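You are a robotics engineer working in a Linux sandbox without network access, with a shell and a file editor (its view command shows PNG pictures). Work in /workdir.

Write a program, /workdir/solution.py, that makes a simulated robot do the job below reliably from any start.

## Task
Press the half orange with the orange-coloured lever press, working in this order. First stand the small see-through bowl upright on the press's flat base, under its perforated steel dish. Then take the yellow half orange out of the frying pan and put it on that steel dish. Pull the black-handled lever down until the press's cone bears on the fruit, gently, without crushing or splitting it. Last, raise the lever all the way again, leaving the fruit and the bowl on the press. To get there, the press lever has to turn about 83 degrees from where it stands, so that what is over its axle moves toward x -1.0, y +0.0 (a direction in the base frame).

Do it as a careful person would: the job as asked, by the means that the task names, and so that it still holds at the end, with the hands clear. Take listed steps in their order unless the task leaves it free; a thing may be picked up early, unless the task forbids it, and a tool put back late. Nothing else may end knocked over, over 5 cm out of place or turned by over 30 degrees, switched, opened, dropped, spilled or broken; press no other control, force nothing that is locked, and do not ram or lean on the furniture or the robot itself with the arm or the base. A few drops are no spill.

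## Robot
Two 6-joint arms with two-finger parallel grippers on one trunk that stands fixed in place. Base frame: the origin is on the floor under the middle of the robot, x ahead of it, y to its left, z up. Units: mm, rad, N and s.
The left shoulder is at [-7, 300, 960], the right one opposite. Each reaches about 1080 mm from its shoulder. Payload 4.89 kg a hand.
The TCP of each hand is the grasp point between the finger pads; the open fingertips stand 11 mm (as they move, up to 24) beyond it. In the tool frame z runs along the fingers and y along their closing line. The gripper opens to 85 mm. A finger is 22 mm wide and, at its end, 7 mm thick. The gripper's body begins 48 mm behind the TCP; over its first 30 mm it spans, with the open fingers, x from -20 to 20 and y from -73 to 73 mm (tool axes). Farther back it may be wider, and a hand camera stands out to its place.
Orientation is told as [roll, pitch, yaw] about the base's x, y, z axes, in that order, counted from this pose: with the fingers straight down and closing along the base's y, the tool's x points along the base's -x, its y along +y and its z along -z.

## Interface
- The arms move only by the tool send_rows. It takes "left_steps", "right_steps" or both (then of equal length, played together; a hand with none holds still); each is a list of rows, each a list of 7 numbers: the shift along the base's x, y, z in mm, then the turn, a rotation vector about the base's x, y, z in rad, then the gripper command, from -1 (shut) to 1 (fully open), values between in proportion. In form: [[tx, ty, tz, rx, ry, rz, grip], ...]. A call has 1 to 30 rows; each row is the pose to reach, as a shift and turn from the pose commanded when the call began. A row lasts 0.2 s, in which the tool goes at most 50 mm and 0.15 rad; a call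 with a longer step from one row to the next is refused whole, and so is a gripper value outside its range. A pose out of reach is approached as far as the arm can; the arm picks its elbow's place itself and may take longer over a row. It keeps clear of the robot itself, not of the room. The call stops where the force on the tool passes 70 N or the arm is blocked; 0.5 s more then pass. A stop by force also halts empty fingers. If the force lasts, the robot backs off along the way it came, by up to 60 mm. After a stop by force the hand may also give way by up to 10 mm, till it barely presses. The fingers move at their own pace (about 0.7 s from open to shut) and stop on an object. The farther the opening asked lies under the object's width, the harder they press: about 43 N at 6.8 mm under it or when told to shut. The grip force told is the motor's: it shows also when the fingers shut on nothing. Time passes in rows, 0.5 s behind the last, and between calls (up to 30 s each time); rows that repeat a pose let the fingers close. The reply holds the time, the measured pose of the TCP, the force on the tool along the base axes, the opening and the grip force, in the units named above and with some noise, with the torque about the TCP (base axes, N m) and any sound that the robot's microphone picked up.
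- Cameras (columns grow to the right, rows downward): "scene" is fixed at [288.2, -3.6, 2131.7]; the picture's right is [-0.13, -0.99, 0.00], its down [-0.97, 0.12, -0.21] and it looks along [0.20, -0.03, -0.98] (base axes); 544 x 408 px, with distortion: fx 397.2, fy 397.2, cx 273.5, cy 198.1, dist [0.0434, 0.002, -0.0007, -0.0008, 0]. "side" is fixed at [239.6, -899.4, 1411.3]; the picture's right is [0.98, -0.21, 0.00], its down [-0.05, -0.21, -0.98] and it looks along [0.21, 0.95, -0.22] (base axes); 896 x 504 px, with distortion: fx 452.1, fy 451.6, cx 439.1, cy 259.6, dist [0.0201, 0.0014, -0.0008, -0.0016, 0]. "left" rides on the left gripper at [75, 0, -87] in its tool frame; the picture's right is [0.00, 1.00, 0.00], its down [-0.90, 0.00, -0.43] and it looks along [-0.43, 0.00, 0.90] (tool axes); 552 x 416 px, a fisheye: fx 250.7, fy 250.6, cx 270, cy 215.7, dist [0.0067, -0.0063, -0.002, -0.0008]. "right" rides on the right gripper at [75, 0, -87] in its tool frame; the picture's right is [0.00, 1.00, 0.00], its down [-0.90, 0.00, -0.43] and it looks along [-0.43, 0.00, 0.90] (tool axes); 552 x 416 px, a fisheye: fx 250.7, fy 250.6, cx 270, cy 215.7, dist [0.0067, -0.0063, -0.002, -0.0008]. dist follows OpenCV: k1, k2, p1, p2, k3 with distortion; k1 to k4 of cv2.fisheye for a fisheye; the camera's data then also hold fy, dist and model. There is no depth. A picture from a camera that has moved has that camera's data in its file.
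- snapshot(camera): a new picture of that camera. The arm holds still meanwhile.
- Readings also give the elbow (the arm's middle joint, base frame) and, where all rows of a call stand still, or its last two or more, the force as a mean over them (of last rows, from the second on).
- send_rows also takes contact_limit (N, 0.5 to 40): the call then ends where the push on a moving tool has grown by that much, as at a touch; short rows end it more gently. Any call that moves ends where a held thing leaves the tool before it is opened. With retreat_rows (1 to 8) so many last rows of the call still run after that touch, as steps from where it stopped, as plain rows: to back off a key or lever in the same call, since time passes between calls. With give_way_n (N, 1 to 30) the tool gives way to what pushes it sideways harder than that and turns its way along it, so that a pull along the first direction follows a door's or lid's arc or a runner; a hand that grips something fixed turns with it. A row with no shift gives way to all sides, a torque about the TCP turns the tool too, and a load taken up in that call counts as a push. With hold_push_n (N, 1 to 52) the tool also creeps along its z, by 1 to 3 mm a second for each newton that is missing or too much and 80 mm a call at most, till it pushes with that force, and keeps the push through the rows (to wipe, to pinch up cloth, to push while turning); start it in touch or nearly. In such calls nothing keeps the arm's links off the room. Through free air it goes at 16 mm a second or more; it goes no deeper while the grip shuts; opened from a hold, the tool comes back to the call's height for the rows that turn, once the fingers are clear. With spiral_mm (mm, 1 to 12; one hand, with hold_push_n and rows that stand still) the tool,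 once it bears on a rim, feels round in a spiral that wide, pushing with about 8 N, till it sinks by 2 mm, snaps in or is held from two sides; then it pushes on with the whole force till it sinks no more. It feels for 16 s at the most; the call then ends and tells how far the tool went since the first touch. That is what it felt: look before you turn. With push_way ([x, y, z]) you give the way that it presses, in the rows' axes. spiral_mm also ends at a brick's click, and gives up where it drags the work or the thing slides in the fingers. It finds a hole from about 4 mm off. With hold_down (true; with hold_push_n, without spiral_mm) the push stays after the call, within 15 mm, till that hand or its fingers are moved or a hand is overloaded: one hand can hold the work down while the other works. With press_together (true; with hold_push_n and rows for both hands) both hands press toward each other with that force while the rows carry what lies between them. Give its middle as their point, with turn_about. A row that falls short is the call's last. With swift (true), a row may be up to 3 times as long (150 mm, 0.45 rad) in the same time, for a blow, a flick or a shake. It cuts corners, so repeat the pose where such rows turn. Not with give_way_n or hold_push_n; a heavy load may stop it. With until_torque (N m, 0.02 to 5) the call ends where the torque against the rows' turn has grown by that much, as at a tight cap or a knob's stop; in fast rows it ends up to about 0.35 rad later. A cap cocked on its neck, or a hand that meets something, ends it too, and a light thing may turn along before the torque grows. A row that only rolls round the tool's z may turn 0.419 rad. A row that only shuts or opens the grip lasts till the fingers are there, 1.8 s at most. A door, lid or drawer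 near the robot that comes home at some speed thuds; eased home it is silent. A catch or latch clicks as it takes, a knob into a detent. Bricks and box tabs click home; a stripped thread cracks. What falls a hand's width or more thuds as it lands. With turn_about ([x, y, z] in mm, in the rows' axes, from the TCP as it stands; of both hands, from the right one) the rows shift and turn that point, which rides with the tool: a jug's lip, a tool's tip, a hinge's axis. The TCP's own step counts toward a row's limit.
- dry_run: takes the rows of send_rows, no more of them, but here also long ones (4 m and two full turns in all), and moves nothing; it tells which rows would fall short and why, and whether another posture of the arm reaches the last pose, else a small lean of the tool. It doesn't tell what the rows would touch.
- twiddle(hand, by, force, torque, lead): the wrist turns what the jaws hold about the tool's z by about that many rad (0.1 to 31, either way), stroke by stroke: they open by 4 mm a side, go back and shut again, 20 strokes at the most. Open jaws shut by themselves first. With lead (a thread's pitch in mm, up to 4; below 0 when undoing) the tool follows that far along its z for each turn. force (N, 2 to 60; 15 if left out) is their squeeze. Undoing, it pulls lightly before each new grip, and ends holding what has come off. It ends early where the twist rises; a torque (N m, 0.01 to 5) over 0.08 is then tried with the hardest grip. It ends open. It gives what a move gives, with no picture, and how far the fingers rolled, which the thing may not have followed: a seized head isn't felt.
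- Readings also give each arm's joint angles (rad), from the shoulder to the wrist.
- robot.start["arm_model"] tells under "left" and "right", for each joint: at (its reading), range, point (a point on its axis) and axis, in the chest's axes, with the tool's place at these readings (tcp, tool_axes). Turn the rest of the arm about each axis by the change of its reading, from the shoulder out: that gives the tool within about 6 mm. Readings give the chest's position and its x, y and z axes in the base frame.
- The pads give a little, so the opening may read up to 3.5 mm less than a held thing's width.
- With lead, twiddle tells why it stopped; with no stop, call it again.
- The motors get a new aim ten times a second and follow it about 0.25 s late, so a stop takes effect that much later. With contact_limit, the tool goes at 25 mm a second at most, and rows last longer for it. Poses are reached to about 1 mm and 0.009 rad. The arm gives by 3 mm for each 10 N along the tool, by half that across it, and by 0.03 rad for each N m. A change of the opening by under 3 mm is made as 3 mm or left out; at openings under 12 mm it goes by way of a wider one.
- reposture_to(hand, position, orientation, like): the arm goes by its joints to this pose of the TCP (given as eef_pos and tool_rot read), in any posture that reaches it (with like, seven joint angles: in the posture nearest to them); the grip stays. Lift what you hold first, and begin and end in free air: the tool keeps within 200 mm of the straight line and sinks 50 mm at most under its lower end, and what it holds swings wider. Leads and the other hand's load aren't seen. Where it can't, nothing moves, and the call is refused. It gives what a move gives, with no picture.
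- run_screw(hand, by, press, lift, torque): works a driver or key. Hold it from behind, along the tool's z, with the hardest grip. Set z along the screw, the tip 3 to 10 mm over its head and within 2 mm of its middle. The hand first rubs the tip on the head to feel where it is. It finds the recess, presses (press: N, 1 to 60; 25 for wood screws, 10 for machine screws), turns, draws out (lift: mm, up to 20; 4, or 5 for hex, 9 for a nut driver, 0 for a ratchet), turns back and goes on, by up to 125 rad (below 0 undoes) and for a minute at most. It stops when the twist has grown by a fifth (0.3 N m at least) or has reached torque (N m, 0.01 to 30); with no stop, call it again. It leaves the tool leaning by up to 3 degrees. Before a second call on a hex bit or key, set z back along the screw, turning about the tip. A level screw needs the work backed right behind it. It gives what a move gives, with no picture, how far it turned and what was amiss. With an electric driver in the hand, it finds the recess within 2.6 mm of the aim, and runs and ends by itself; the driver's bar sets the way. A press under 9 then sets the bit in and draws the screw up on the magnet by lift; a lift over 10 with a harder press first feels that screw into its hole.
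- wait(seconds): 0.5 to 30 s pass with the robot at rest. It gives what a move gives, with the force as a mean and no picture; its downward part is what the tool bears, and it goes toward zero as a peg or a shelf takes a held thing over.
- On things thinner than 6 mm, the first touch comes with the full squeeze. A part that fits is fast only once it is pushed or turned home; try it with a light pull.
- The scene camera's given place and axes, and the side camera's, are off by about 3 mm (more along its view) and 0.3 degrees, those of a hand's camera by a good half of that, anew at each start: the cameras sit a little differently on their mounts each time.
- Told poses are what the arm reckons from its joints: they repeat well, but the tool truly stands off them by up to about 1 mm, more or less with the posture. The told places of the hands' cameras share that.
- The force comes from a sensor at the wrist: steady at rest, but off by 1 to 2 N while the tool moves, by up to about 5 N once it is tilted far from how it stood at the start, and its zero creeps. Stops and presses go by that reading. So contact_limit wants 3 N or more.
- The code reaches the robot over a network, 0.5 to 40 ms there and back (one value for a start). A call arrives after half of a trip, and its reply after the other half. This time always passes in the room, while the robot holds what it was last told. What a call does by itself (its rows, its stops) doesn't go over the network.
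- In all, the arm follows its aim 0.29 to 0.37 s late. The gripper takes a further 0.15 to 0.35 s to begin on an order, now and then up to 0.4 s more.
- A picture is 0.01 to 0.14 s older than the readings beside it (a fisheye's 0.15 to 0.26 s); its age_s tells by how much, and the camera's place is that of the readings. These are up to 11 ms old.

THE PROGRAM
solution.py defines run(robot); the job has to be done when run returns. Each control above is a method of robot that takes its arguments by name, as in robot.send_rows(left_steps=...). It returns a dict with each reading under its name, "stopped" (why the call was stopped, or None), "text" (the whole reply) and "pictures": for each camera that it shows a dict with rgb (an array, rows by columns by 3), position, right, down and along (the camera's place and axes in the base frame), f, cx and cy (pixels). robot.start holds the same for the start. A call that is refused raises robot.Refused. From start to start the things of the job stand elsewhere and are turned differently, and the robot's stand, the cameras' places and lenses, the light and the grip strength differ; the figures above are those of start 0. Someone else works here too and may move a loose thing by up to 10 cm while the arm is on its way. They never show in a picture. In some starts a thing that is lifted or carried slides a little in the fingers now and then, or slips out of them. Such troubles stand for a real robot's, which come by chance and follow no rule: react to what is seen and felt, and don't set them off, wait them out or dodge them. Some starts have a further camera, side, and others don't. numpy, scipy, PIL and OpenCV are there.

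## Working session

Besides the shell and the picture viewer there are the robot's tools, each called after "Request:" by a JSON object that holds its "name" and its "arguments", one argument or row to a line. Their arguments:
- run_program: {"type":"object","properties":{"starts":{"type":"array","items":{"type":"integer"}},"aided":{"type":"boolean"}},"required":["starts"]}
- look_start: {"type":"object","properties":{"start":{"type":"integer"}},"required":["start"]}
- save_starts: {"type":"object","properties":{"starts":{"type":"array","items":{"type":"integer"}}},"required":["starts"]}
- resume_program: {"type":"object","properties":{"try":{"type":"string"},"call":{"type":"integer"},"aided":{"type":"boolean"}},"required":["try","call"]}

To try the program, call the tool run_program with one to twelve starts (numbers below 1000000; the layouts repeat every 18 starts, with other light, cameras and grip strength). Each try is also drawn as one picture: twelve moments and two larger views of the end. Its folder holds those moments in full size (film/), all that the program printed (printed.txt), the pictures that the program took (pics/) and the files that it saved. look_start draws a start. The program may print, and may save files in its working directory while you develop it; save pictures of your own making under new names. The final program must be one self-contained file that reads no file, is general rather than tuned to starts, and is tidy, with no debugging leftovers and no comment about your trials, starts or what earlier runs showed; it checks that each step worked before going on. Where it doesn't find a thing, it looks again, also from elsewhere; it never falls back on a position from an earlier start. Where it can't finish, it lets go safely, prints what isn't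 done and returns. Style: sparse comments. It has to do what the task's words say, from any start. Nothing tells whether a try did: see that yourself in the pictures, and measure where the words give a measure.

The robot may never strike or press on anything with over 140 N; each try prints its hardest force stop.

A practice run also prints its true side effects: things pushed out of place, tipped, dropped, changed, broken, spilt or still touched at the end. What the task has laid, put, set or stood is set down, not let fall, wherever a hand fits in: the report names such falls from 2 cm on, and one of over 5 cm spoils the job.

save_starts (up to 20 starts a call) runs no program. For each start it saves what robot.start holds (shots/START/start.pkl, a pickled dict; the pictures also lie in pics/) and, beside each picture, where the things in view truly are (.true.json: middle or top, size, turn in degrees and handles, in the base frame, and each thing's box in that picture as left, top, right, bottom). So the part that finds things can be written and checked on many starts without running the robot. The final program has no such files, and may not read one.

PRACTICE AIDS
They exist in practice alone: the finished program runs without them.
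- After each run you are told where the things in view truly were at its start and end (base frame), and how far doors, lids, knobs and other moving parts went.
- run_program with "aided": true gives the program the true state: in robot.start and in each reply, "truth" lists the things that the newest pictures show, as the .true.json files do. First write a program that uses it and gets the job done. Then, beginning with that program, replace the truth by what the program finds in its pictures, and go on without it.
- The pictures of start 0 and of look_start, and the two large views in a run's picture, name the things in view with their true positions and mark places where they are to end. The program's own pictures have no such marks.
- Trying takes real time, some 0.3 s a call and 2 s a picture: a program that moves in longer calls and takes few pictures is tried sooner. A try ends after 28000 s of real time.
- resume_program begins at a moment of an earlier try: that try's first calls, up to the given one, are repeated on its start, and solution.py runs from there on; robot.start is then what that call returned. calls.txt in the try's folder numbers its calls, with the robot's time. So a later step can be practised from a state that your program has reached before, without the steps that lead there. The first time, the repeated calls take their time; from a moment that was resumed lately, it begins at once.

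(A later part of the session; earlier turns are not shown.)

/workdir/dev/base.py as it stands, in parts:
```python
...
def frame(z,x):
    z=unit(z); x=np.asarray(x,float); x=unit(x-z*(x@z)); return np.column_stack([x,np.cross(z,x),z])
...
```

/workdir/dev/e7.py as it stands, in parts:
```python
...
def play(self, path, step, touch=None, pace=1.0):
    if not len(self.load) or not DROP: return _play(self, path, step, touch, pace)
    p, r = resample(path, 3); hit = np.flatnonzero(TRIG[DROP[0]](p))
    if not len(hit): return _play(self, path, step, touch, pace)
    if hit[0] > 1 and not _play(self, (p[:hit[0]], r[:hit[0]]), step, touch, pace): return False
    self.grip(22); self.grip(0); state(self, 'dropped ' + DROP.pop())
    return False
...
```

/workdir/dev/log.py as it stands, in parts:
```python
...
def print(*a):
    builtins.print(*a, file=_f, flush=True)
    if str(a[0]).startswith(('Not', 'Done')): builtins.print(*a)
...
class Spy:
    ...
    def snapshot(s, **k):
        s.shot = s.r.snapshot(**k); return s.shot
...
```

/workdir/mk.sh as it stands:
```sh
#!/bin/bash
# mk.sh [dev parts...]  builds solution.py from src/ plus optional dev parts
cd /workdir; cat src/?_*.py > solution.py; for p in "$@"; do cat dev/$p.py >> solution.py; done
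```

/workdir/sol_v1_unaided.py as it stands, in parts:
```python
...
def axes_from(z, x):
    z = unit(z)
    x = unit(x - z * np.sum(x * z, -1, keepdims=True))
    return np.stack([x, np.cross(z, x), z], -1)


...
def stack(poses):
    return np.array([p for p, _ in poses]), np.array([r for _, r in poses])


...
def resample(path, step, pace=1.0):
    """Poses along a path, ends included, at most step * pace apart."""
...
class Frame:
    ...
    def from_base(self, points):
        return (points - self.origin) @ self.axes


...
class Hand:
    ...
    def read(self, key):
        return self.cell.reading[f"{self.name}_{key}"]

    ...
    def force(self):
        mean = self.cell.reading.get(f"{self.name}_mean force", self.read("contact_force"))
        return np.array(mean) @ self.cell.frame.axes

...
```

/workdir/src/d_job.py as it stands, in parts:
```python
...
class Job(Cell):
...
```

View /workdir/v/a.jpg

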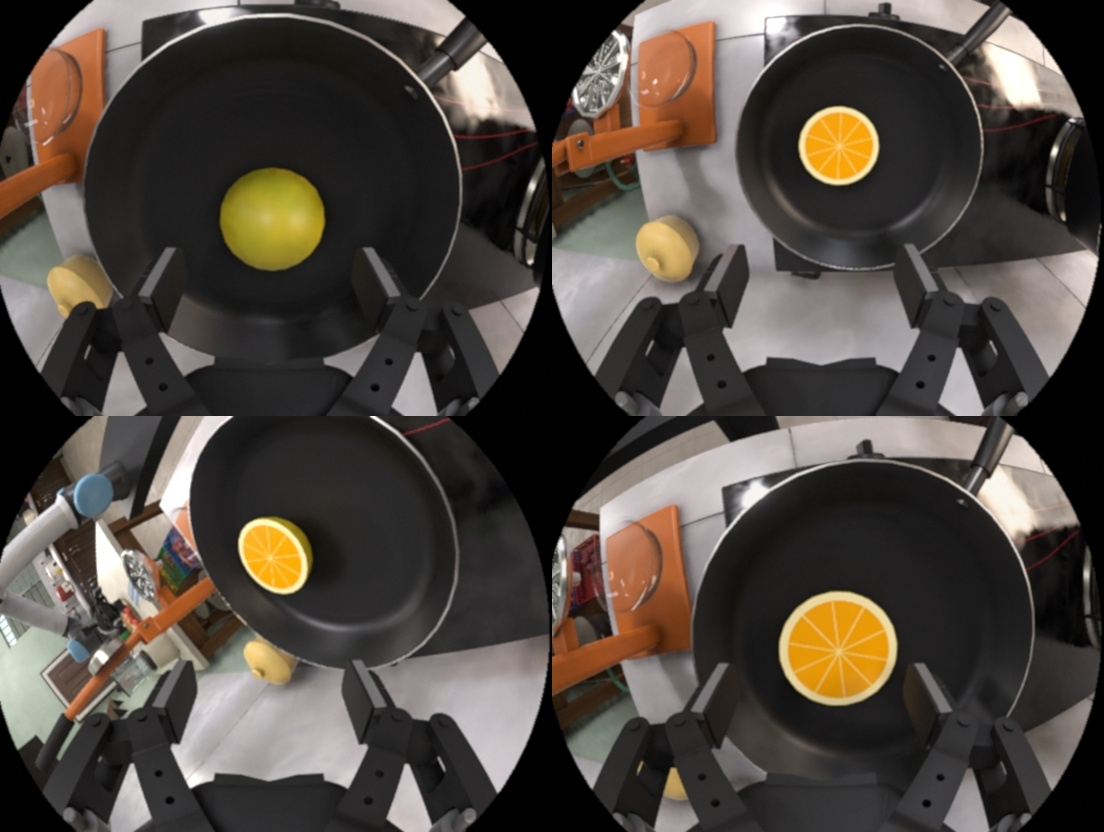

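```bash
cd /workdir && for s in 203 207 209; do echo == $s; awk '/find_fruit/{f=1} /take_lever|find_lever/{f=0} f' runs/052_start$s/log.txt | grep -v PLAN | grep -v "SEE pan" | cut -c1-170; done
```

```text
== 203
  SNAP 5 left find_fruit clear  [-12.6   2.4  37.4] t0 orange [112.1 275.1 145.4] t0 95.0
  SEE fruit (array([112.9, 273.2, 129. ]), array([0., 0., 1.])) 0.0s
 69 l grip<take_fruit<place_fruit 3 [ 96.7 330.2 279.6] w 85.2 0.1 F [-0.6 -0.3 -0.2] 
 72 l follow<move<take_fruit 13 [113.5 273.1 188. ] w 85.2 0.0 F [-0.1 -0.2  0.3] 
  SNAP 6 left take_fruit clear  [-12.6   2.4  37.4] t0 orange [112.1 275.1 145.4] t0 95.0
  SEE fruit (array([109.8, 275.1, 129. ]), array([0., 0., 1.])) 0.0s
 75 l take_fruit<place_fruit 7 [109.7 274.8 163. ] w 85.2 0.0 F [ 0.2 -0.1  0.5] 
 76 l grip<take_fruit<place_fruit 3 [109.7 274.8 163. ] w 76.3 0.0 F [ 0.2 -0.   0.4] 
 81 l slide<take_fruit<place_fruit 29 [109.7 274.6 143.3] w 76.3 0.3 F [-0.6 -0.2  0.9] ): the force on the tool changed by as muc
 82 l slide<take_fruit<place_fruit 2 [109.9 274.7 145.4] w 76.3 0.0 F [-0.2 -0.3  0.1] 
 85 l grip<pinch<take_fruit<place_fruit 3 [110.  274.8 147. ] w 65.3 6.9 F [-0.4 -0.1  2.5] 
 86 l grip<pinch<take_fruit<place_fruit 3 [109.8 274.9 146.1] w 68.3 0.1 F [-0.1 -0.   0.3] 
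 88 l grip<pinch<take_fruit<place_fruit 3 [109.8 274.7 146.9] w 64.8 9.3 F [-0.1  0.2  1.5] 
 94 l deepen_grip<place_fruit 26 [164.9 274.3 163.4] w 64.8 8.1 F [-0.3 -2.1 -0.5] 
 97 l slide<deepen_grip<place_fruit 10 [182.1 274.9 165.2] w 64.8 8.3 F [ 0.4 -2.2 -0.3] 
 98 l slide<deepen_grip<place_fruit 2 [182.3 274.8 163.7] w 64.8 8.5 F [ 0.3 -2.2 -0.2] 
 99 l slide<deepen_grip<place_fruit 2 [182.5 274.8 162.6] w 64.8 7.5 F [ 0.4 -1.9 -0.1] 
 100 l slide<deepen_grip<place_fruit 2 [182.6 274.8 162.3] w 64.8 8.3 F [ 0.7 -1.9  3.3] 
 102 l grip<deepen_grip<place_fruit 3 [182.5 274.6 161.4] w 69.2 0.1 F [ 0.3 -1.7  1.5] 
 104 l slide<deepen_grip<place_fruit 10 [185.2 275.  152.8] w 69.2 0.1 F [ 0.2 -2.2  1.2] 
 106 l grip<pinch<deepen_grip<place_fruit 3 [184.8 275.  153.6] w 65.6 7.8 F [-0.3 -2.2  1.3] 
 108 l grip<pinch<deepen_grip<place_fruit 3 [184.9 275.1 152.4] w 68.9 0.0 F [ 0.1 -1.9  1.1] 
 110 l grip<pinch<deepen_grip<place_fruit 3 [185.1 275.  153. ] w 65.3 8.5 F [-0.7 -1.8  1.4] 
 117 l lift_fruit<place_fruit 29 [133.6 273.7 171.5] w 65.3 8.8 F [-0.  -0.2 -0.5] 
 118 l lift_fruit<place_fruit 3 [130.  274.4 173.1] w 65.3 8.5 F [ 0.3  0.2 -0.7] 
 120 l follow<move<carry_fruit 3 [124.3 266.2 182.7] w 65.3 8.3 F [ 0.   0.2 -1.2] 
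 124 l follow<move<carry_fruit 20 [  6.8  75.9 239. ] w 65.3 8.9 F [ 0.1 -0.1 -1.2] 
 129 l follow<move<carry_fruit 11 [ -0.3   0.2 202.9] w 65.3 8.6 F [-0.2  0.  -0.4] 
  SNAP 7 left carry_fruit clear  [-12.6   2.4  37.4] t0 orange [  4.4  -3.7 209.4] t1 95.0
  HELD [-6.1  0.  -6.5] 1
  SEE held_fruit [  4.6  -4.3 188.3] 0.0s
 130 l slide<carry_fruit<place_fruit 3 [ -4.3   4.  203.4] w 65.3 8.4 F [ 0.1 -0.2 -0.7] 
 133 l slide<release_fruit<place_fruit 18 [ -3.7   4.  192.6] w 65.3 8.3 F [ 0.5  0.5 -0.9] ): the force on the tool changed by as muc
 134 l grip<release_fruit<place_fruit 3 [ -4.8   4.  193.6] w 76.3 0.1 F [ 0.3 -0.1 -0.2] 
 137 l slide<release_fruit<place_fruit 9 [ -5.2   4.6 231.6] w 76.3 0.0 F [-0.3  0.1  0. ] 
 139 l follow<move<look_at 5 [-23.6  -4.3 250.3] w 76.3 0.0 F [-0.6  0.  -0.4] 
 141 l follow<move<look_at 8 [-18.4 -57.9 319.8] w 76.3 0.0 F [-0.3 -0.7 -0.4] 
  SNAP 8 left find_fruit clear  [-12.6   2.4  37.4] t0 orange [  0.4  -0.7 188.4] t0 95.0
  SEE fruit (array([ -0.8,   2.2, 172. ]), array([0., 0., 1.])) 0.0s
  SNAP 9 right press clear  [-12.6   2.4  37.4] t0 orange [  0.4  -0.7 188.4] t0 95.0
  SEE bowl [-14.5   1.9  61. ] 0.7s
  SNAP 12 left find_fruit clear  [-12.6   2.4  37.4] t0 orange [ -1.6  -0.7 188.4] t0 95.0
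  SEE fruit (array([ -0.8,   1.9, 172. ]), array([0., 0., 1.])) 0.0s
 226 l follow<move<look_at 10 [-65.4 113.9 222.5] w 70.4 0.1 F [-0.4  0.9  1.6] 
  SNAP 13 left find_bowl clear  [-12.6   2.4  37.4] t0 orange [ -1.6  -0.7 188.4] t0 95.0
  SEE bowl [-10.1   6.3  61. ] 0.6s
 231 l follow<move<withdraw 20 [-120.   119.2  330.5] w 70.4 0.0 F [-0.5  0.2  0.1] 
== 207
  SNAP 7 left find_fruit clear  [-9.9  5.5 37.5] t0 orange [106.9 276.1 145.5] t0 95.0
  SEE fruit (array([106. , 275.7, 129. ]), array([0., 0., 1.])) 0.0s
 95 l grip<take_fruit<place_fruit 3 [ 49.8 231.7 272.1] w 85.2 0.1 F [-0.2  0.2  0.1] 
 100 l follow<move<take_fruit 19 [106.2 275.3 188.4] w 85.2 0.0 F [ 0.2  0.  -0.2] 
  SNAP 8 left take_fruit clear  [-9.9  5.5 37.5] t0 orange [106.9 276.1 145.5] t0 95.0
  SEE fruit (array([106.5, 275.9, 129. ]), array([0., 0., 1.])) 0.0s
 102 l take_fruit<place_fruit 7 [106.4 276.  163.5] w 85.2 0.0 F [ 0.1  0.  -0.1] 
 104 l grip<take_fruit<place_fruit 3 [106.3 276.1 163.6] w 76.3 0.0 F [ 0.2  0.1 -0.1] 
 109 l slide<take_fruit<place_fruit 30 [106.8 275.8 143.7] w 76.3 0.1 F [ 0.2 -0.4  0.5] ): the force on the tool changed by as muc
 110 l slide<take_fruit<place_fruit 2 [106.8 276.  145.8] w 76.3 0.1 F [ 0.1  0.  -0.2] 
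 113 l grip<pinch<take_fruit<place_fruit 3 [106.8 275.8 147.4] w 64.8 10.1 F [0.1 0.2 2.1] 
 118 l deepen_grip<place_fruit 26 [162.2 274.5 164.4] w 63.9 8.4 F [-0.   0.3 -0.4] 
 121 l slide<deepen_grip<place_fruit 11 [180.9 274.6 165.6] w 63.9 8.1 F [-0.6  0.9  0.7] 
 122 l slide<deepen_grip<place_fruit 2 [180.8 274.5 165.5] w 63.9 8.7 F [0.3 0.6 4.5] 
 124 l grip<deepen_grip<place_fruit 3 [180.7 274.5 165.6] w 69.8 0.1 F [0.  0.6 0.8] 
 127 l slide<deepen_grip<place_fruit 10 [183.8 274.  155.6] w 69.8 0.0 F [-0.   0.2  0.9] 
 129 l grip<pinch<deepen_grip<place_fruit 3 [183.2 274.1 156.1] w 65.1 9.9 F [0.2 0.4 2.5] 
 136 l lift_fruit<place_fruit 29 [130.8 274.6 174.7] w 65.1 10.4 F [ 0.2  0.2 -1. ] 
 137 l lift_fruit<place_fruit 3 [128.2 274.3 175.8] w 65.1 9.7 F [ 0.5  0.1 -1.2] 
 142 l follow<move<carry_fruit 21 [  6.5  74.4 238.7] w 65.1 9.7 F [-0.   0.3 -1.1] 
 146 l follow<move<carry_fruit 11 [  0.2   0.9 203.9] w 65.1 10.3 F [0.4 0.5 0.3] 
  SNAP 9 left carry_fruit clear  [-9.9  5.5 37.5] t0 orange [ -4.9   5.5 205.5] t35 95.0
  HELD [ 6.9  0.3 -1.6] 35
  SEE held_fruit [  3.2  -2.9 186.5] 0.0s
 148 l slide<carry_fruit<place_fruit 2 [ -2.7   3.3 203.5] w 65.1 10.1 F [ 0.3  0.  -0.5] 
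 150 l slide<release_fruit<place_fruit 18 [ -3.7   2.8 190.7] w 65.1 9.8 F [-0.5 -0.4  0.7] ): the force on the tool changed by as muc
 152 l grip<release_fruit<place_fruit 3 [ -2.6   3.7 190.9] w 76.3 0.0 F [-0.1 -1.   0.3] 
 154 l slide<release_fruit<place_fruit 9 [ -2.6   3.5 228.8] w 76.0 0.1 F [ 0.1  0.1 -0.5] 
 156 l follow<move<look_at 5 [-19.6   3.2 246.2] w 76.0 0.0 F [ 0.2  0.4 -0.3] 
 158 l follow<move<look_at 8 [-26.9 -20.3 330.4] w 76.0 0.1 F [ 0.2  0.  -0.3] 
  SNAP 10 left find_fruit clear  [-9.9  5.5 37.5] t0 orange [ -2.9   1.6 188.5] t0 95.0
  SEE fruit (array([ -3.4,  -0.3, 172. ]), array([0., 0., 1.])) 0.0s
  SNAP 11 right press clear  [-9.9  5.5 37.5] t0 orange [ -2.9   1.6 188.5] t0 95.0
  SEE bowl [-11.1   4.1  61. ] 0.6s
  SNAP 14 left find_fruit clear  [-9.9  5.5 37.5] t0 orange [ -3.9   1.6 188.5] t0 95.0
  SEE fruit (array([ -5. ,   0.1, 172. ]), array([0., 0., 1.])) 0.0s
 242 l follow<move<look_at 8 [-96.1  73.4 231.8] w 70.1 0.1 F [ 1.1  0.5 -0.5] 
  SNAP 15 left find_bowl clear  [-9.9  5.5 37.5] t0 orange [ -3.9   1.6 188.5] t0 95.0
  SEE bowl [-11.2   4.   61. ] 0.6s
 246 l follow<move<withdraw 15 [-120.   120.3  330.6] w 70.1 0.0 F [ 0.5 -0.2 -0.1] 
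== 209
  SNAP 5 left find_fruit clear  [-14.2   3.3  41.2] t0 orange [110.5 274.5 149.2] t0 95.0
  SEE fruit (array([107.2, 272.9, 129. ]), array([0., 0., 1.])) 0.0s
 66 l grip<take_fruit<place_fruit 3 [ 98.2 342.8 277.4] w 85.1 0.0 F [ 0.   0.  -0.2] 
 69 l follow<move<take_fruit 13 [107.6 272.6 187.9] w 85.1 0.1 F [-0.2  0.1  0.1] 
  SNAP 6 left take_fruit clear  [-14.2   3.3  41.2] t0 orange [110.5 274.5 149.2] t0 95.0
  SEE fruit (array([112.8, 277.6, 129. ]), array([0., 0., 1.])) 0.0s
 72 l take_fruit<place_fruit 7 [112.9 278.3 162.8] w 85.1 0.0 F [ 0.  -0.5  0. ] 
 74 l grip<take_fruit<place_fruit 3 [112.8 278.2 162.9] w 76.6 0.1 F [-0.  -0.4  0.1] 
 78 l slide<take_fruit<place_fruit 29 [112.8 277.1 147.5] w 76.6 0.2 F [ 0.1 -0.7  0.6] ): the force on the tool changed by as muc
 79 l slide<take_fruit<place_fruit 2 [112.9 277.4 149.5] w 76.6 0.1 F [ 0.4  0.  -0.1] 
 81 l grip<pinch<take_fruit<place_fruit 3 [113.  277.5 150.8] w 65.3 8.2 F [-0.1  0.1  1.6] 
 82 l grip<pinch<take_fruit<place_fruit 3 [112.9 277.4 150. ] w 68.6 0.0 F [ 0.1 -0.1  0.7] 
 84 l grip<pinch<take_fruit<place_fruit 3 [113.1 277.2 150.8] w 64.7 9.1 F [ 0.1 -0.4  1.7] 
 90 l deepen_grip<place_fruit 26 [163.6 286.  167.8] w 64.7 8.4 F [ 0.4 -1.3 -0.6] 
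 92 l slide<deepen_grip<place_fruit 11 [182.2 284.8 168.7] w 64.7 8.4 F [-0.2 -1.1 -0.5] 
 94 l slide<deepen_grip<place_fruit 2 [182.2 284.8 168.4] w 64.7 7.3 F [ 0.1 -0.9  2.8] 
 95 l grip<deepen_grip<place_fruit 3 [182.  284.6 167.6] w 69.3 0.0 F [ 0.3 -1.3  0.9] 
 98 l slide<deepen_grip<place_fruit 10 [184.  284.  158.9] w 69.3 0.0 F [-0.3 -1.2  1.5] 
 99 l grip<pinch<deepen_grip<place_fruit 3 [184.7 284.2 159.1] w 62.4 0.0 F [-0.2 -1.1  0.7] 
 101 l grip<release_fruit<place_fruit 3 [184.7 284.2 159.1] w 76.6 0.0 F [ 0.1 -1.   0.4] 
 103 l slide<release_fruit<place_fruit 9 [161.  284.5 188.7] w 76.6 0.1 F [ 0.6 -1.2  0. ] 
 106 l follow<move<look_at 8 [233.  284.6 283.3] w 76.6 0.0 F [ 0.1 -0.1  0.1] 
  SNAP 7 left find_fruit clear  [-14.2   3.3  41.2] t0 orange [168.5 285.5 149.2] t0 95.0
  SEE fruit (array([166.8, 288.1, 129. ]), array([0., 0., 1.])) 0.0s
 108 l grip<take_fruit<place_fruit 3 [233.  284.6 283.4] w 85.1 0.1 F [ 0.1 -0.3 -0.1] 
 110 l follow<move<take_fruit 6 [165.9 287.9 188.6] w 85.1 0.1 F [ 0.2 -0.2  0.1] 
  SNAP 8 left take_fruit clear  [-14.2   3.3  41.2] t0 orange [139.5 275.5 149.2] t0 95.0
  SEE fruit (array([140.3, 278.2, 129. ]), array([0., 0., 1.])) 0.0s
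 112 l follow<move<look_at 5 [188.7 278.  282.7] w 85.1 0.0 F [-0.3 -0.4  0. ] 
  SNAP 9 left find_fruit clear  [-14.2   3.3  41.2] t0 orange [139.5 275.5 149.2] t0 95.0
  SEE fruit (array([138.5, 278.3, 129. ]), array([0., 0., 1.])) 0.0s
 114 l grip<take_fruit<place_fruit 3 [188.7 278.  282.7] w 85.1 0.0 F [-0.  -0.4 -0. ] 
 115 l follow<move<take_fruit 5 [138.5 278.9 188.3] w 85.1 0.0 F [ 0.  -0.3 -0.4] 
  SNAP 10 left take_fruit clear  [-14.2   3.3  41.2] t0 orange [139.5 275.5 149.2] t0 95.0
  SEE fruit (array([142.1, 278. , 129. ]), array([0., 0., 1.])) 0.0s
 118 l take_fruit<place_fruit 7 [142.1 277.5 163.3] w 85.1 0.1 F [ 0.2 -0.1  0.1] 
 119 l grip<take_fruit<place_fruit 3 [142.1 277.6 163.3] w 76.6 0.2 F [ 0.4 -0.3  0.3] 
 124 l slide<take_fruit<place_fruit 30 [142.1 277.6 147.2] w 76.6 0.7 F [-0.1 -0.2  0.6] ): the force on the tool changed by as muc
 125 l slide<take_fruit<place_fruit 2 [142.  277.7 149.5] w 76.6 0.0 F [ 0.2 -0.2 -0.1] 
 126 l grip<pinch<take_fruit<place_fruit 3 [142.2 277.2 151. ] w 65.3 8.2 F [-0.1 -0.5  2. ] 
 128 l grip<pinch<take_fruit<place_fruit 3 [142.2 277.3 149.8] w 68.3 0.1 F [-0.1 -0.3  0.6] 
 130 l grip<pinch<take_fruit<place_fruit 3 [142.  277.1 150.9] w 64.7 8.3 F [-0.2 -0.1  1.7] 
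 131 l grip<pinch<take_fruit<place_fruit 3 [142.  277.2 150.2] w 67.3 0.0 F [0.1 0.1 1.3] 
 132 l grip<pinch<take_fruit<place_fruit 3 [141.9 277.2 151. ] w 64.4 10.8 F [-0.3  0.   1.9] 
 138 l deepen_grip<place_fruit 24 [169.4 286.1 168.3] w 64.4 10.0 F [ 0.  -1.1 -0.9] 
 140 l slide<deepen_grip<place_fruit 10 [187.  285.1 168.7] w 64.4 10.1 F [-0.4 -0.8 -0.5] 
 141 l slide<deepen_grip<place_fruit 2 [186.9 285.1 168.5] w 64.4 10.1 F [ 0.7 -1.4  2.8] 
 143 l grip<deepen_grip<place_fruit 3 [186.7 284.9 167.3] w 69.6 0.0 F [ 0.3 -1.   1.3] 
 146 l slide<deepen_grip<place_fruit 10 [189.1 285.7 159.4] w 70.0 0.2 F [-0.7 -1.1  1. ] 
 148 l grip<pinch<deepen_grip<place_fruit 3 [188.7 285.6 159.8] w 65.7 7.0 F [-1.  -1.4  1.2] 
 149 l grip<pinch<deepen_grip<place_fruit 3 [189.5 285.9 158.7] w 68.6 0.1 F [-0.5 -1.3  1. ] 
 151 l grip<pinch<deepen_grip<place_fruit 3 [189.2 285.7 159.3] w 65.3 8.5 F [-0.5 -1.1  1.4] 
 157 l lift_fruit<place_fruit 29 [137.  285.2 177.9] w 64.7 8.0 F [ 0.1  0.1 -1.2] 
 158 l lift_fruit<place_fruit 3 [133.8 285.2 178.8] w 64.7 7.7 F [ 0.5  0.1 -1. ] 
 163 l follow<move<carry_fruit 22 [  7.5  74.8 239.4] w 64.7 7.9 F [ 0.1 -0.1 -1. ] 
 168 l follow<move<carry_fruit 11 [ -0.4   0.2 202.8] w 64.7 8.0 F [ 0.3  0.1 -1. ] 
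  SNAP 11 left carry_fruit clear  [-14.2   3.3  41.2] t0 orange [  0.8  -1.6 206.2] t6 95.0
  HELD [-2.1 -0.6 -3.4] 6
  SEE held_fruit [  3.1   0.4 189.8] 0.0s
 169 l slide<carry_fruit<place_fruit 2 [ -3.7  -0.1 202.8] w 64.7 7.1 F [ 0.3  0.3 -1. ] 
 171 l slide<release_fruit<place_fruit 18 [ -3.6  -0.3 195.1] w 64.7 7.8 F [0.2 0.  0.9] : the force on the tool changed by as much
 173 l grip<release_fruit<place_fruit 3 [ -3.3  -0.2 195.8] w 76.6 0.1 F [ 0.6 -0.2  0.7] 
 175 l slide<release_fruit<place_fruit 9 [ -3.6   0.1 232.9] w 75.9 0.1 F [ 0.2 -0.2 -0.1] 
 177 l follow<move<look_at 5 [-22.8  -1.1 252.9] w 75.9 0.0 F [ 0.1  0.  -0.3] 
 179 l follow<move<look_at 8 [-27.1 -24.5 330. ] w 75.9 0.0 F [-0.1  0.4  0.2] 
  SNAP 12 left find_fruit clear  [-14.2   3.3  41.2] t0 orange [ -2.2  -0.6 192.2] t0 95.0
  SEE fruit (array([  0.4,  -2.2, 172. ]), array([0., 0., 1.])) 0.3s
  SNAP 13 right press clear  [-14.2   3.3  41.2] t0 orange [ -2.2  -0.6 192.2] t0 95.0
  SEE bowl [-14.5   3.3  61. ] 0.6s
  SNAP 16 left find_fruit clear  [-14.2   3.3  41.2] t0 orange [ -3.2  -0.6 192.2] t0 95.0
  SEE fruit (array([ -1.8,  -3. , 172. ]), array([0., 0., 1.])) 0.3s
 261 l follow<move<look_at 10 [-65.2 115.  223.6] w 70.3 0.0 F [ 0.3 -0.1 -0.1] 
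  SNAP 17 left find_bowl clear  [-14.2   3.3  41.2] t0 orange [ -3.2  -0.6 192.2] t0 95.0
  SEE bowl [-9.2  3.7 61. ] 0.6s
 266 l follow<move<withdraw 20 [-119.8  119.4  329.2] w 70.3 0.1 F [ 0.8 -0.3 -0.2] 
```

```bash
cd /workdir
cat dev/gexp.py; cat dev/e7.py; cat > solution.py <<'E'
def run(robot):
    print(robot.start["text"])
    s = robot.snapshot(camera="left")
    for t in s.get("truth", []):
        if "orange" in t["name"]: print(t)
    s = robot.wait(seconds=1)
    print(s["text"])
    s = robot.snapshot(camera="left")
    for t in s.get("truth", []):
        if "orange" in t["name"]: print(t)
E
```

```text
def run(robot):
    import cv2, numpy as np
    out = []; pics = []
    for w in SEQ:
        if w == 's':
            s = robot.snapshot(camera='left'); o = {t['name']: t for t in s['truth']}['orange half']; pics.append(s['pictures']['left']['rgb'][170:416, 130:420]); out.append(f"{o['centre']} t{o['tilt']}"); continue
        if w == 'w': s = robot.wait(seconds=1)
        elif isinstance(w, list): s = robot.send_rows(left_steps=[[0,0,0,0,0,0,x/42.5-1] for x in w]); w = f'{w[0]}..{w[-1]}'
        else: s = robot.send_rows(left_steps=[[0,0,0,0,0,0,w/42.5-1]]*3)
        out.append(f"{w}:{s['left_width']}/{s['left_gripper_force']}{'H' if s['stopped'] else ''}")
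    print(*out)
    if pics: cv2.imwrite('seq.png', cv2.resize(np.vstack([np.hstack(pics[i:i+3]) for i in range(0, len(pics), 3)]), None, fx=1.6, fy=1.6)[..., ::-1])
import zlib
TRIG = {'up75': lambda p: p[:, 2] > 75, 'up100': lambda p: p[:, 2] > 100, 'x0': lambda p: p[:, 0] < 0, 'x-25': lambda p: p[:, 0] < -25, 'x-45': lambda p: p[:, 0] < -45,
        'x-60': lambda p: p[:, 0] < -60, 'x-72': lambda p: p[:, 0] < -72, 'x-82': lambda p: p[:, 0] < -82, 'y65': lambda p: (p[:, 1] < 65) & (p[:, 0] < 0), 'x-35': lambda p: p[:, 0] < -35}
DROP = []
def play(self, path, step, touch=None, pace=1.0):
    if not len(self.load) or not DROP: return _play(self, path, step, touch, pace)
    p, r = resample(path, 3); hit = np.flatnonzero(TRIG[DROP[0]](p))
    if not len(hit): return _play(self, path, step, touch, pace)
    if hit[0] > 1 and not _play(self, (p[:hit[0]], r[:hit[0]]), step, touch, pace): return False
    self.grip(22); self.grip(0); state(self, 'dropped ' + DROP.pop())
    return False
def state(h, t):
    h.cell.snap('right'); o = _T(h.cell.robot.shot).get('clear bowl')
    builtins.print(t, f"{h.cell.reading['clock']:.0f}s", o and (h.cell.frame.from_base(np.array(o['centre'])).round(), o['tilt']))
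_play, Hand.play = Hand.play, play
def run(robot):
    DROP.append(list(TRIG)[zlib.crc32(str(robot.start['pictures']['scene']['position']).encode()) % len(TRIG)])
    j = Job(robot); j.survey()
    try: j.place_bowl()
    except Unfinished as e: builtins.print('UNFINISHED', e)
    state(j.hand, 'end')
```

Request:
{"name": "resume_program", "arguments": {
  "try": "051_start203",
  "call": 45,
  "aided": true
}}

```text
start 203: the program ran to its end; ended at 117 s after 3 calls; force stops 0; side effects: orange half tipped; orange half is still touched; picture: runs/053_start203/film.png
truly, at the start (base frame, mm): clear bowl middle [774.0, 1.0, 883.0], turned 102.0 degrees; press foot top [485.0, -110.0, 874.0], turned -90.0 degrees; orange half middle [600.0, 165.0, 1005.0], turned 0.0 degrees; press dish top [490.0, -110.0, 1032.0], turned -90.0 degrees; press lever middle [577.0, -110.0, 1221.0], turned to 95.0 degrees (shut 0.0, open 95.0); ginger root middle [613.0, -239.0, 1574.0], turned 60.0 degrees; steel plate middle [650.0, -250.0, 1570.0], turned 0.0 degrees; yellow-rimmed sieve middle [650.0, -284.0, 1610.0], turned -90.0 degrees
truly, at the end (base frame, mm): clear bowl middle [476.0, -109.0, 897.0], turned 62.0 degrees; press foot top [485.0, -110.0, 874.0], turned -90.0 degrees; orange half middle [610.0, 164.0, 1032.0], turned 1.0 degrees; press dish top [490.0, -110.0, 1032.0], turned -90.0 degrees; press lever middle [577.0, -110.0, 1221.0], turned to 95.0 degrees (shut 0.0, open 95.0); frying pan middle [544.0, 212.0, 1016.0], turned 141.0 degrees; right stove knob middle [425.0, 205.0, 911.0], turned to 0.0 degrees (shut 0.0, open 160.0); citrus press middle [505.0, -110.0, 976.0], turned -90.0 degrees; salt bowl lid middle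 [772.0, -145.0, 939.0], turned 0.0 degrees; salt bowl middle [772.0, -145.0, 891.0], turned 0.0 degrees; black pot middle [605.0, 592.0, 1044.0], turned 55.0 degrees; glass pot lid middle [605.0, 592.0, 1123.0], turned 0.0 degrees
truly, parts that move: press lever turns from 0 (shut) to 95 (open) degrees: 95 at the start, 95 to 95 on the way, 95 at the end; right stove knob turns from 0 (shut) to 160 (open) degrees: 0 at the start, 0 to 0 on the way, 0 at the end
clock: 115.2
left_eef_pos: [617.7, 163.7, 1032.9]
left_tool_rot: [-0.007, -0.005, 0.004]
left_contact_force: [0.1, 0.1, -1.0]
left_wrist_torque: [0.0, 0.0, 0.0]
left_width: 65.3
left_gripper_force: 9.8
left_joint angles: [0.209, 0.279, 0.0, 1.536, 1.82, 1.566, 0.213]
left_elbow: [173.1, 389.1, 1369.1]
right_eef_pos: [448.5, -325.9, 1071.4]
right_tool_rot: [0.182, 1.565, -1.391]
right_contact_force: [2.2, 1.9, 4.9]
right_wrist_torque: [-0.67, 0.05, 0.33]
right_width: 85.2
right_gripper_force: 0.1
right_joint angles: [-0.693, 0.143, 0.0, 1.988, 0.567, 0.691, 0.005]
right_elbow: [111.1, -453.0, 1380.9]
left joints allow a turn about the tool's z of: [3.142, -2.793]
chest position: [0.0, -0.1, 960.1]
chest axes: [[1.0, 0.0, 0.0], [0.0, 1.0, 0.0], [0.0, 0.0, 1.0]]
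{'name': 'orange half', 'centre': [610.0, 164.0, 1032.0], 'size': [68.0, 68.0, 33.0], 'yaw': 1.0, 'tilt': 48, 'foot_top_z': [995.0, 1069.0]}
clock: 116.8
left_eef_pos: [617.7, 163.6, 1033.0]
left_tool_rot: [-0.007, -0.005, 0.004]
left_contact_force: [-0.2, 0.1, -1.0]
left_mean force: [0.06, -0.01, -0.96]
left_wrist_torque: [0.0, -0.03, 0.01]
left_width: 65.3
left_gripper_force: 9.6
left_joint angles: [0.209, 0.278, 0.0, 1.536, 1.82, 1.566, 0.213]
left_elbow: [173.1, 389.1, 1369.1]
right_eef_pos: [448.6, -325.9, 1071.4]
right_tool_rot: [0.177, 1.566, -1.396]
right_contact_force: [2.1, 1.6, 4.7]
right_mean force: [2.04, 1.68, 4.86]
right_wrist_torque: [-0.63, 0.05, 0.32]
right_width: 85.2
right_gripper_force: 0.2
right_joint angles: [-0.693, 0.143, 0.0, 1.988, 0.567, 0.691, 0.005]
right_elbow: [111.1, -453.0, 1380.9]
chest position: [0.0, -0.1, 960.1]
chest axes: [[1.0, 0.0, 0.0], [0.0, 1.0, 0.0], [0.0, 0.0, 1.0]]
{'name': 'orange half', 'centre': [610.0, 164.0, 1032.0], 'size': [68.0, 68.0, 33.0], 'yaw': 1.0, 'tilt': 48, 'foot_top_z': [995.0, 1069.0]}
```

Request:
{"name": "resume_program", "arguments": {
  "try": "051_start203",
  "call": 46,
  "aided": true
}}

```text
start 203: the program ran to its end; ended at 118 s after 3 calls; force stops 0; side effects: orange half tipped; orange half is still touched; picture: runs/054_start203/film.png
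truly, at the start (base frame, mm): clear bowl middle [774.0, 1.0, 883.0], turned 102.0 degrees; press foot top [485.0, -110.0, 874.0], turned -90.0 degrees; orange half middle [600.0, 165.0, 1005.0], turned 0.0 degrees; press dish top [490.0, -110.0, 1032.0], turned -90.0 degrees; press lever middle [577.0, -110.0, 1221.0], turned to 95.0 degrees (shut 0.0, open 95.0); ginger root middle [613.0, -239.0, 1574.0], turned 60.0 degrees; steel plate middle [650.0, -250.0, 1570.0], turned 0.0 degrees; yellow-rimmed sieve middle [650.0, -284.0, 1610.0], turned -90.0 degrees
truly, at the end (base frame, mm): clear bowl middle [476.0, -109.0, 897.0], turned 62.0 degrees; press foot top [485.0, -110.0, 874.0], turned -90.0 degrees; orange half middle [604.0, 156.0, 1042.0], turned -1.0 degrees; press dish top [490.0, -110.0, 1032.0], turned -90.0 degrees; press lever middle [577.0, -110.0, 1221.0], turned to 95.0 degrees (shut 0.0, open 95.0); frying pan middle [544.0, 212.0, 1016.0], turned 141.0 degrees; right stove knob middle [425.0, 205.0, 911.0], turned to 0.0 degrees (shut 0.0, open 160.0); citrus press middle [505.0, -110.0, 976.0], turned -90.0 degrees; salt bowl lid middle [772.0, -145.0, 939.0], turned 0.0 degrees; salt bowl middle [772.0, -145.0, 891.0], turned 0.0 degrees; black pot middle [605.0, 592.0, 1044.0], turned 55.0 degrees; glass pot lid middle [605.0, 592.0, 1123.0], turned 0.0 degrees
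truly, parts that move: press lever turns from 0 (shut) to 95 (open) degrees: 95 at the start, 95 to 95 on the way, 95 at the end; right stove knob turns from 0 (shut) to 160 (open) degrees: 0 at the start, 0 to 0 on the way, 0 at the end
clock: 116.8
left_eef_pos: [611.5, 156.2, 1042.5]
left_tool_rot: [0.002, -0.005, -0.024]
left_contact_force: [-0.2, 0.6, -1.3]
left_wrist_torque: [-0.08, -0.02, -0.01]
left_width: 65.3
left_gripper_force: 9.8
left_joint angles: [0.227, 0.269, 0.0, 1.522, 1.796, 1.574, 0.202]
left_elbow: [169.1, 388.1, 1370.1]
right_eef_pos: [448.6, -325.9, 1071.4]
right_tool_rot: [0.17, 1.565, -1.403]
right_contact_force: [2.2, 1.8, 4.8]
right_wrist_torque: [-0.65, 0.04, 0.32]
right_width: 85.2
right_gripper_force: 0.1
right_joint angles: [-0.693, 0.143, 0.0, 1.988, 0.567, 0.691, 0.005]
right_elbow: [111.1, -453.0, 1380.9]
left joints allow a turn about the tool's z of: [3.142, -2.793]
chest position: [0.0, -0.1, 960.1]
chest axes: [[1.0, 0.0, 0.0], [0.0, 1.0, 0.0], [0.0, 0.0, 1.0]]
{'name': 'orange half', 'centre': [604.0, 156.0, 1042.0], 'size': [68.0, 68.0, 33.0], 'yaw': -1.0, 'tilt': 48, 'foot_top_z': [1005.0, 1079.0]}
clock: 118.3
left_eef_pos: [611.6, 156.3, 1042.4]
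left_tool_rot: [0.002, -0.005, -0.023]
left_contact_force: [0.0, 0.8, -1.6]
left_mean force: [-0.09, 0.45, -1.32]
left_wrist_torque: [-0.09, 0.0, -0.01]
left_width: 65.3
left_gripper_force: 9.6
left_joint angles: [0.227, 0.269, 0.0, 1.522, 1.796, 1.574, 0.202]
left_elbow: [169.1, 388.1, 1370.1]
right_eef_pos: [448.6, -325.9, 1071.4]
right_tool_rot: [0.175, 1.566, -1.396]
right_contact_force: [1.9, 1.6, 4.7]
right_mean force: [2.02, 1.66, 4.85]
right_wrist_torque: [-0.65, 0.04, 0.28]
right_width: 85.2
right_gripper_force: 0.2
right_joint angles: [-0.693, 0.143, 0.0, 1.988, 0.567, 0.691, 0.005]
right_elbow: [111.1, -453.0, 1380.9]
chest position: [0.0, -0.1, 960.1]
chest axes: [[1.0, 0.0, 0.0], [0.0, 1.0, 0.0], [0.0, 0.0, 1.0]]
{'name': 'orange half', 'centre': [604.0, 156.0, 1042.0], 'size': [68.0, 68.0, 33.0], 'yaw': -1.0, 'tilt': 48, 'foot_top_z': [1005.0, 1079.0]}
```

```bash
cd /workdir && cat > solution.py <<'E'
def run(robot):
    s = robot.snapshot(camera="left")
    print(*[f"{k[5:]} {s.get(k, robot.start[k])}" for k in ("left_eef_pos","left_tool_rot","left_width","left_gripper_force","left_contact_force")], robot.start["stopped"])
    for t in s.get("truth", []):
        if "orange" in t["name"]: print(t)
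E
```

```text
(no output)
```

Request:
{"name": "resume_program", "arguments": {
  "try": "051_start203",
  "call": 43,
  "aided": true
}}

```text
start 203: the program ran to its end; ended at 107 s after 1 calls; force stops 0; side effects: orange half is still touched; picture: runs/055_start203/film.png
truly, at the start (base frame, mm): clear bowl middle [774.0, 1.0, 883.0], turned 102.0 degrees; press foot top [485.0, -110.0, 874.0], turned -90.0 degrees; orange half middle [600.0, 165.0, 1005.0], turned 0.0 degrees; press dish top [490.0, -110.0, 1032.0], turned -90.0 degrees; press lever middle [577.0, -110.0, 1221.0], turned to 95.0 degrees (shut 0.0, open 95.0); ginger root middle [613.0, -239.0, 1574.0], turned 60.0 degrees; steel plate middle [650.0, -250.0, 1570.0], turned 0.0 degrees; yellow-rimmed sieve middle [650.0, -284.0, 1610.0], turned -90.0 degrees
truly, at the end (base frame, mm): clear bowl middle [476.0, -109.0, 897.0], turned 62.0 degrees; press foot top [485.0, -110.0, 874.0], turned -90.0 degrees; orange half middle [674.0, 164.0, 1022.0], turned 0.0 degrees; press dish top [490.0, -110.0, 1032.0], turned -90.0 degrees; press lever middle [577.0, -110.0, 1221.0], turned to 95.0 degrees (shut 0.0, open 95.0); frying pan middle [544.0, 212.0, 1016.0], turned 141.0 degrees; citrus press middle [505.0, -110.0, 976.0], turned -90.0 degrees; right stove knob middle [425.0, 205.0, 911.0], turned to 0.0 degrees (shut 0.0, open 160.0); salt bowl lid middle [772.0, -145.0, 939.0], turned 0.0 degrees; salt bowl middle [772.0, -145.0, 891.0], turned 0.0 degrees; black pot middle [605.0, 592.0, 1044.0], turned 55.0 degrees; glass pot lid middle [605.0, 592.0, 1123.0], turned 0.0 degrees
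truly, parts that move: press lever turns from 0 (shut) to 95 (open) degrees: 95 at the start, 95 to 95 on the way, 95 at the end; right stove knob turns from 0 (shut) to 160 (open) degrees: 0 at the start, 0 to 0 on the way, 0 at the end
eef_pos [672.5, 164.0, 1013.1] tool_rot [0.002, -0.658, 0.0] width 65.3 gripper_force 9.1 contact_force [0.0, -2.4, 0.9] None
{'name': 'orange half', 'centre': [674.0, 164.0, 1022.0], 'size': [68.0, 68.0, 33.0], 'yaw': 0.0, 'tilt': 36, 'foot_top_z': [989.0, 1055.0]}
```

Request:
{"name": "resume_program", "arguments": {
  "try": "051_start203",
  "call": 47,
  "aided": true
}}

```text
start 203: the program ran to its end; ended at 118 s after 1 calls; force stops 0; side effects: orange half tipped; orange half was let fall 4 cm into its place; picture: runs/056_start203/film.png
truly, at the start (base frame, mm): clear bowl middle [774.0, 1.0, 883.0], turned 102.0 degrees; press foot top [485.0, -110.0, 874.0], turned -90.0 degrees; orange half middle [600.0, 165.0, 1005.0], turned 0.0 degrees; press dish top [490.0, -110.0, 1032.0], turned -90.0 degrees; press lever middle [577.0, -110.0, 1221.0], turned to 95.0 degrees (shut 0.0, open 95.0); ginger root middle [613.0, -239.0, 1574.0], turned 60.0 degrees; steel plate middle [650.0, -250.0, 1570.0], turned 0.0 degrees; yellow-rimmed sieve middle [650.0, -284.0, 1610.0], turned -90.0 degrees
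truly, at the end (base frame, mm): clear bowl middle [476.0, -109.0, 897.0], turned 62.0 degrees; press foot top [485.0, -110.0, 874.0], turned -90.0 degrees; orange half middle [592.0, 140.0, 1006.0], turned 178.0 degrees; press dish top [490.0, -110.0, 1032.0], turned -90.0 degrees; press lever middle [577.0, -110.0, 1221.0], turned to 95.0 degrees (shut 0.0, open 95.0); frying pan middle [544.0, 212.0, 1016.0], turned 141.0 degrees; right stove knob middle [425.0, 205.0, 911.0], turned to 0.0 degrees (shut 0.0, open 160.0); citrus press middle [505.0, -110.0, 976.0], turned -90.0 degrees; salt bowl lid middle [772.0, -145.0, 939.0], turned 0.0 degrees; salt bowl middle [772.0, -145.0, 891.0], turned 0.0 degrees
truly, parts that move: press lever turns from 0 (shut) to 95 (open) degrees: 95 at the start, 95 to 95 on the way, 95 at the end; right stove knob turns from 0 (shut) to 160 (open) degrees: 0 at the start, 0 to 0 on the way, 0 at the end
eef_pos [584.1, 118.0, 1074.0] tool_rot [-0.007, -0.004, -0.148] width 60.9 gripper_force 0.1 contact_force [-0.5, 0.5, 0.3] stopped in row 5 (left hand): the held thing left the tool; the commanded pose is now the measured one
{'name': 'orange half', 'centre': [592.0, 140.0, 1006.0], 'size': [68.0, 68.0, 33.0], 'yaw': 178.0, 'tilt': 170, 'foot_top_z': [983.0, 1029.0]}
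```

```bash
cd /workdir && for d in $(ls -d runs/0[2-5]*); do [ -f $d/log.txt ] && grep -H HELD $d/log.txt | sed 's#runs/##; s#/log.txt:##'; done | awk '{printf "%s | ", $0; if (NR%2==0) print ""}'; echo; grep -l "held thing left" runs/0[2-5]*/log.txt | tr '\n' ' '; cat rep.py
```

```text
022_start12  HELD [-5.   0.5 -4.3] 6 | 022_start21  HELD [-6.2  0.5 -4.7] 1 | 
022_start22  HELD [-5.8 -0.1 -5.2] 2 | 022_start23  HELD [-4.   0.1 -4.8] 2 | 
022_start24  HELD [-3.4 -0.9 -4.8] 7 | 022_start25  HELD [-5.   0.4 -6.3] 3 | 
022_start26  HELD [-4.7  0.  -6.3] 2 | 022_start27  HELD [-5.2  1.4 -3. ] 3 | 
022_start28  HELD [-5.6 -1.  -4.3] 1 | 022_start29  HELD [-3.6  1.7 -4.6] 5 | 
022_start6  HELD [-4.7  0.6 -3. ] 2 | 022_start7  HELD [-5.5 -0.3 -5.8] 1 | 
024_start30  HELD [-5.1  0.6 -0.7] 7 | 024_start31  HELD [-7.   0.2 -6. ] 2 | 
024_start32  HELD [-5.3  0.2 -6.4] 1 | 024_start33  HELD [-4.1  0.3 -6. ] 2 | 
024_start34  HELD [-5.9  0.2 -8. ] 2 | 024_start35  HELD [-5.  -1.5 -4.2] 5 | 
024_start36  HELD [ 3.5 -0.4 -0.6] 31 | 024_start37  HELD [-6.4  0.2 -6. ] 1 | 
024_start38  HELD [-6.9  0.1 -4.1] 1 | 024_start39  HELD [-4.6 -0.3 -2.2] 7 | 
024_start40  HELD [-4.9  0.4 -5.6] 1 | 024_start41  HELD [-8.6  0.2 -5.2] 0 | 
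025_start12  HELD [-1.3 -0.8 -6.9] 16 | 025_start29  HELD [-7.8 -0.7 -6.4] 3 | 
025_start30  HELD [ 4.8  0.5 -1.5] 38 | 025_start31  HELD [-8.2  0.3 -9.2] 2 | 
025_start36  HELD [-5.4  0.1 -4.4] 5 | 025_start39  HELD [-7.2 -0.1 -6.7] 4 | 
027_start107  HELD [-7.3 -0.4 -5.9] 3 | 048_start107  HELD [-5.4  0.2 -5.2] 3 | 
048_start29  HELD [ 3.   0.  -0.7] 32 | 048_start35  HELD [-5.3  1.  -4.1] 4 | 
048_start37  HELD [-5.4 -0.5 -5.7] 3 | 048_start42  HELD [-3.8 -2.  -5.7] 7 | 
048_start43  HELD [-5.4 -0.3 -4.7] 1 | 048_start44  HELD [-4.7  0.5 -6.4] 2 | 
048_start45  HELD [-3.8  0.7 -3.1] 7 | 048_start46  HELD [-2.8  0.6 -5.5] 2 | 
048_start47  HELD [-4.6 -0.5 -5.9] 2 | 048_start48  HELD [-6.4  0.4 -7.3] 2 | 
048_start49  HELD [-8.   0.4 -6.1] 4 | 052_start203  HELD [-6.1  0.  -6.5] 1 | 
052_start207  HELD [ 6.9  0.3 -1.6] 35 | 052_start209  HELD [-2.1 -0.6 -3.4] 6 | 

runs/020_start0/log.txt runs/022_start29/log.txt runs/023_start12/log.txt runs/024_start33/log.txt runs/025_start29/log.txt runs/025_start39/log.txt runs/027_start107/log.txt runs/048_start42/log.txt runs/049_start42/log.txt runs/050_start52/log.txt import sys,re,glob
# rep.py RUN : notable events of each try
for d in sorted(glob.glob(f'runs/{sys.argv[1]}_*'),key=lambda s:int(s.split('start')[1])):
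    txt=open(d+'/log.txt').read(); last={}; who=''
    n=lambda p:len(re.findall(p,txt))
    print('==',d[5:],'bowl looks',n('left find_bowl'),'reach',n('left reach_bowl'),'| fruit looks',n('left find_fruit'),'take',n('left take_fruit'),'pinch',n('grip<pinch'),'| lever',n('slide<take_lever'),n(' swing<lower'),'|',*re.findall(r'HELD (.*)',txt),'z',*re.findall(r'dish in it .* ([\d.]+) *\]',txt)[:1])
    for l in txt.splitlines():
        note=''
        if 'SNAP' in l:
            who=l[:32].strip()
            for k,v,t in re.findall(r'(clear|orange) +\[([^\]]*)\] t(\d+)',l):
                v=[float(x) for x in v.split()]
                if k in last and 'survey' not in last[k][1] and sum((a-b)**2 for a,b in zip(v,last[k][0]))>36 and not re.search('carry|release',l) and not (abs(v[0]+5)<15 and abs(v[1])<10): note+=f' MOVED {k} {last[k][0]}->{v} t{t}'
                last[k]=v,who
            if note: print('  ',who,note)
        elif 'SEE' in l:
            if 'None' in l and 'pan' not in l: print('  ',who,l)
        elif 'held thing' in l or 'NONE' in l or 'Not' in l or ('PLAN' in l and float(l.split('mid ')[1].split()[0])<0) or (re.search(r'\): |: the',l) and not re.search('slide<(release|take_fruit)|swing',l)): print('  ',l[:130].rstrip())
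```

```bash
cd /workdir && cat > dev/e8.py <<'E'
def run(robot):
    j = Job(robot); j.frame = Frame((490, -110, 860), 0); h = j.hand
    h.opening = OPEN
    def st(t):
        s = robot.snapshot(camera='left'); o = {t['name']: t for t in s['truth']}['orange half']; p, r = h.pose
        c = j.frame.from_base(np.array(o['centre']))
        print(t, f"{j.reading['clock']:.1f}", p.round(1), 'tool', round(float(np.degrees(np.arccos(-r[2, 2])))), 'fruit', c, o['tilt'], 'rel', ((c - p) @ r).round(1), h.read('width'), h.read('gripper_force'), h.force.round(1), j.reading['left_wrist_torque'])
    st('0')
    p, r = h.pose
    inward = -r[:, 2] * (1, 1, 0)
    level = p + 20 * Z + 90 * inward, axes_from(-Z, r[:, 0])
    P, R = resample(stack([(p, r), (p + 6 * Z + 16 * inward, r), level]), 5)
    for i in range(0, len(P) - 1, 3):
        h.play((P[i:i + 4], R[i:i + 4]), 5, 6); st(i)
OPEN = 60.5
E
./mk.sh e8; grep -c . runs/051_start203/calls.txt; ls runs/051_start203; python - <<'E'
import pickle,glob
print(glob.glob('runs/051_start203/*'))
E
```

```text
89
calls.txt
film
film.png
pics
printed.txt
solution.py
['runs/051_start203/film', 'runs/051_start203/calls.txt', 'runs/051_start203/solution.py', 'runs/051_start203/printed.txt', 'runs/051_start203/pics', 'runs/051_start203/film.png']
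```

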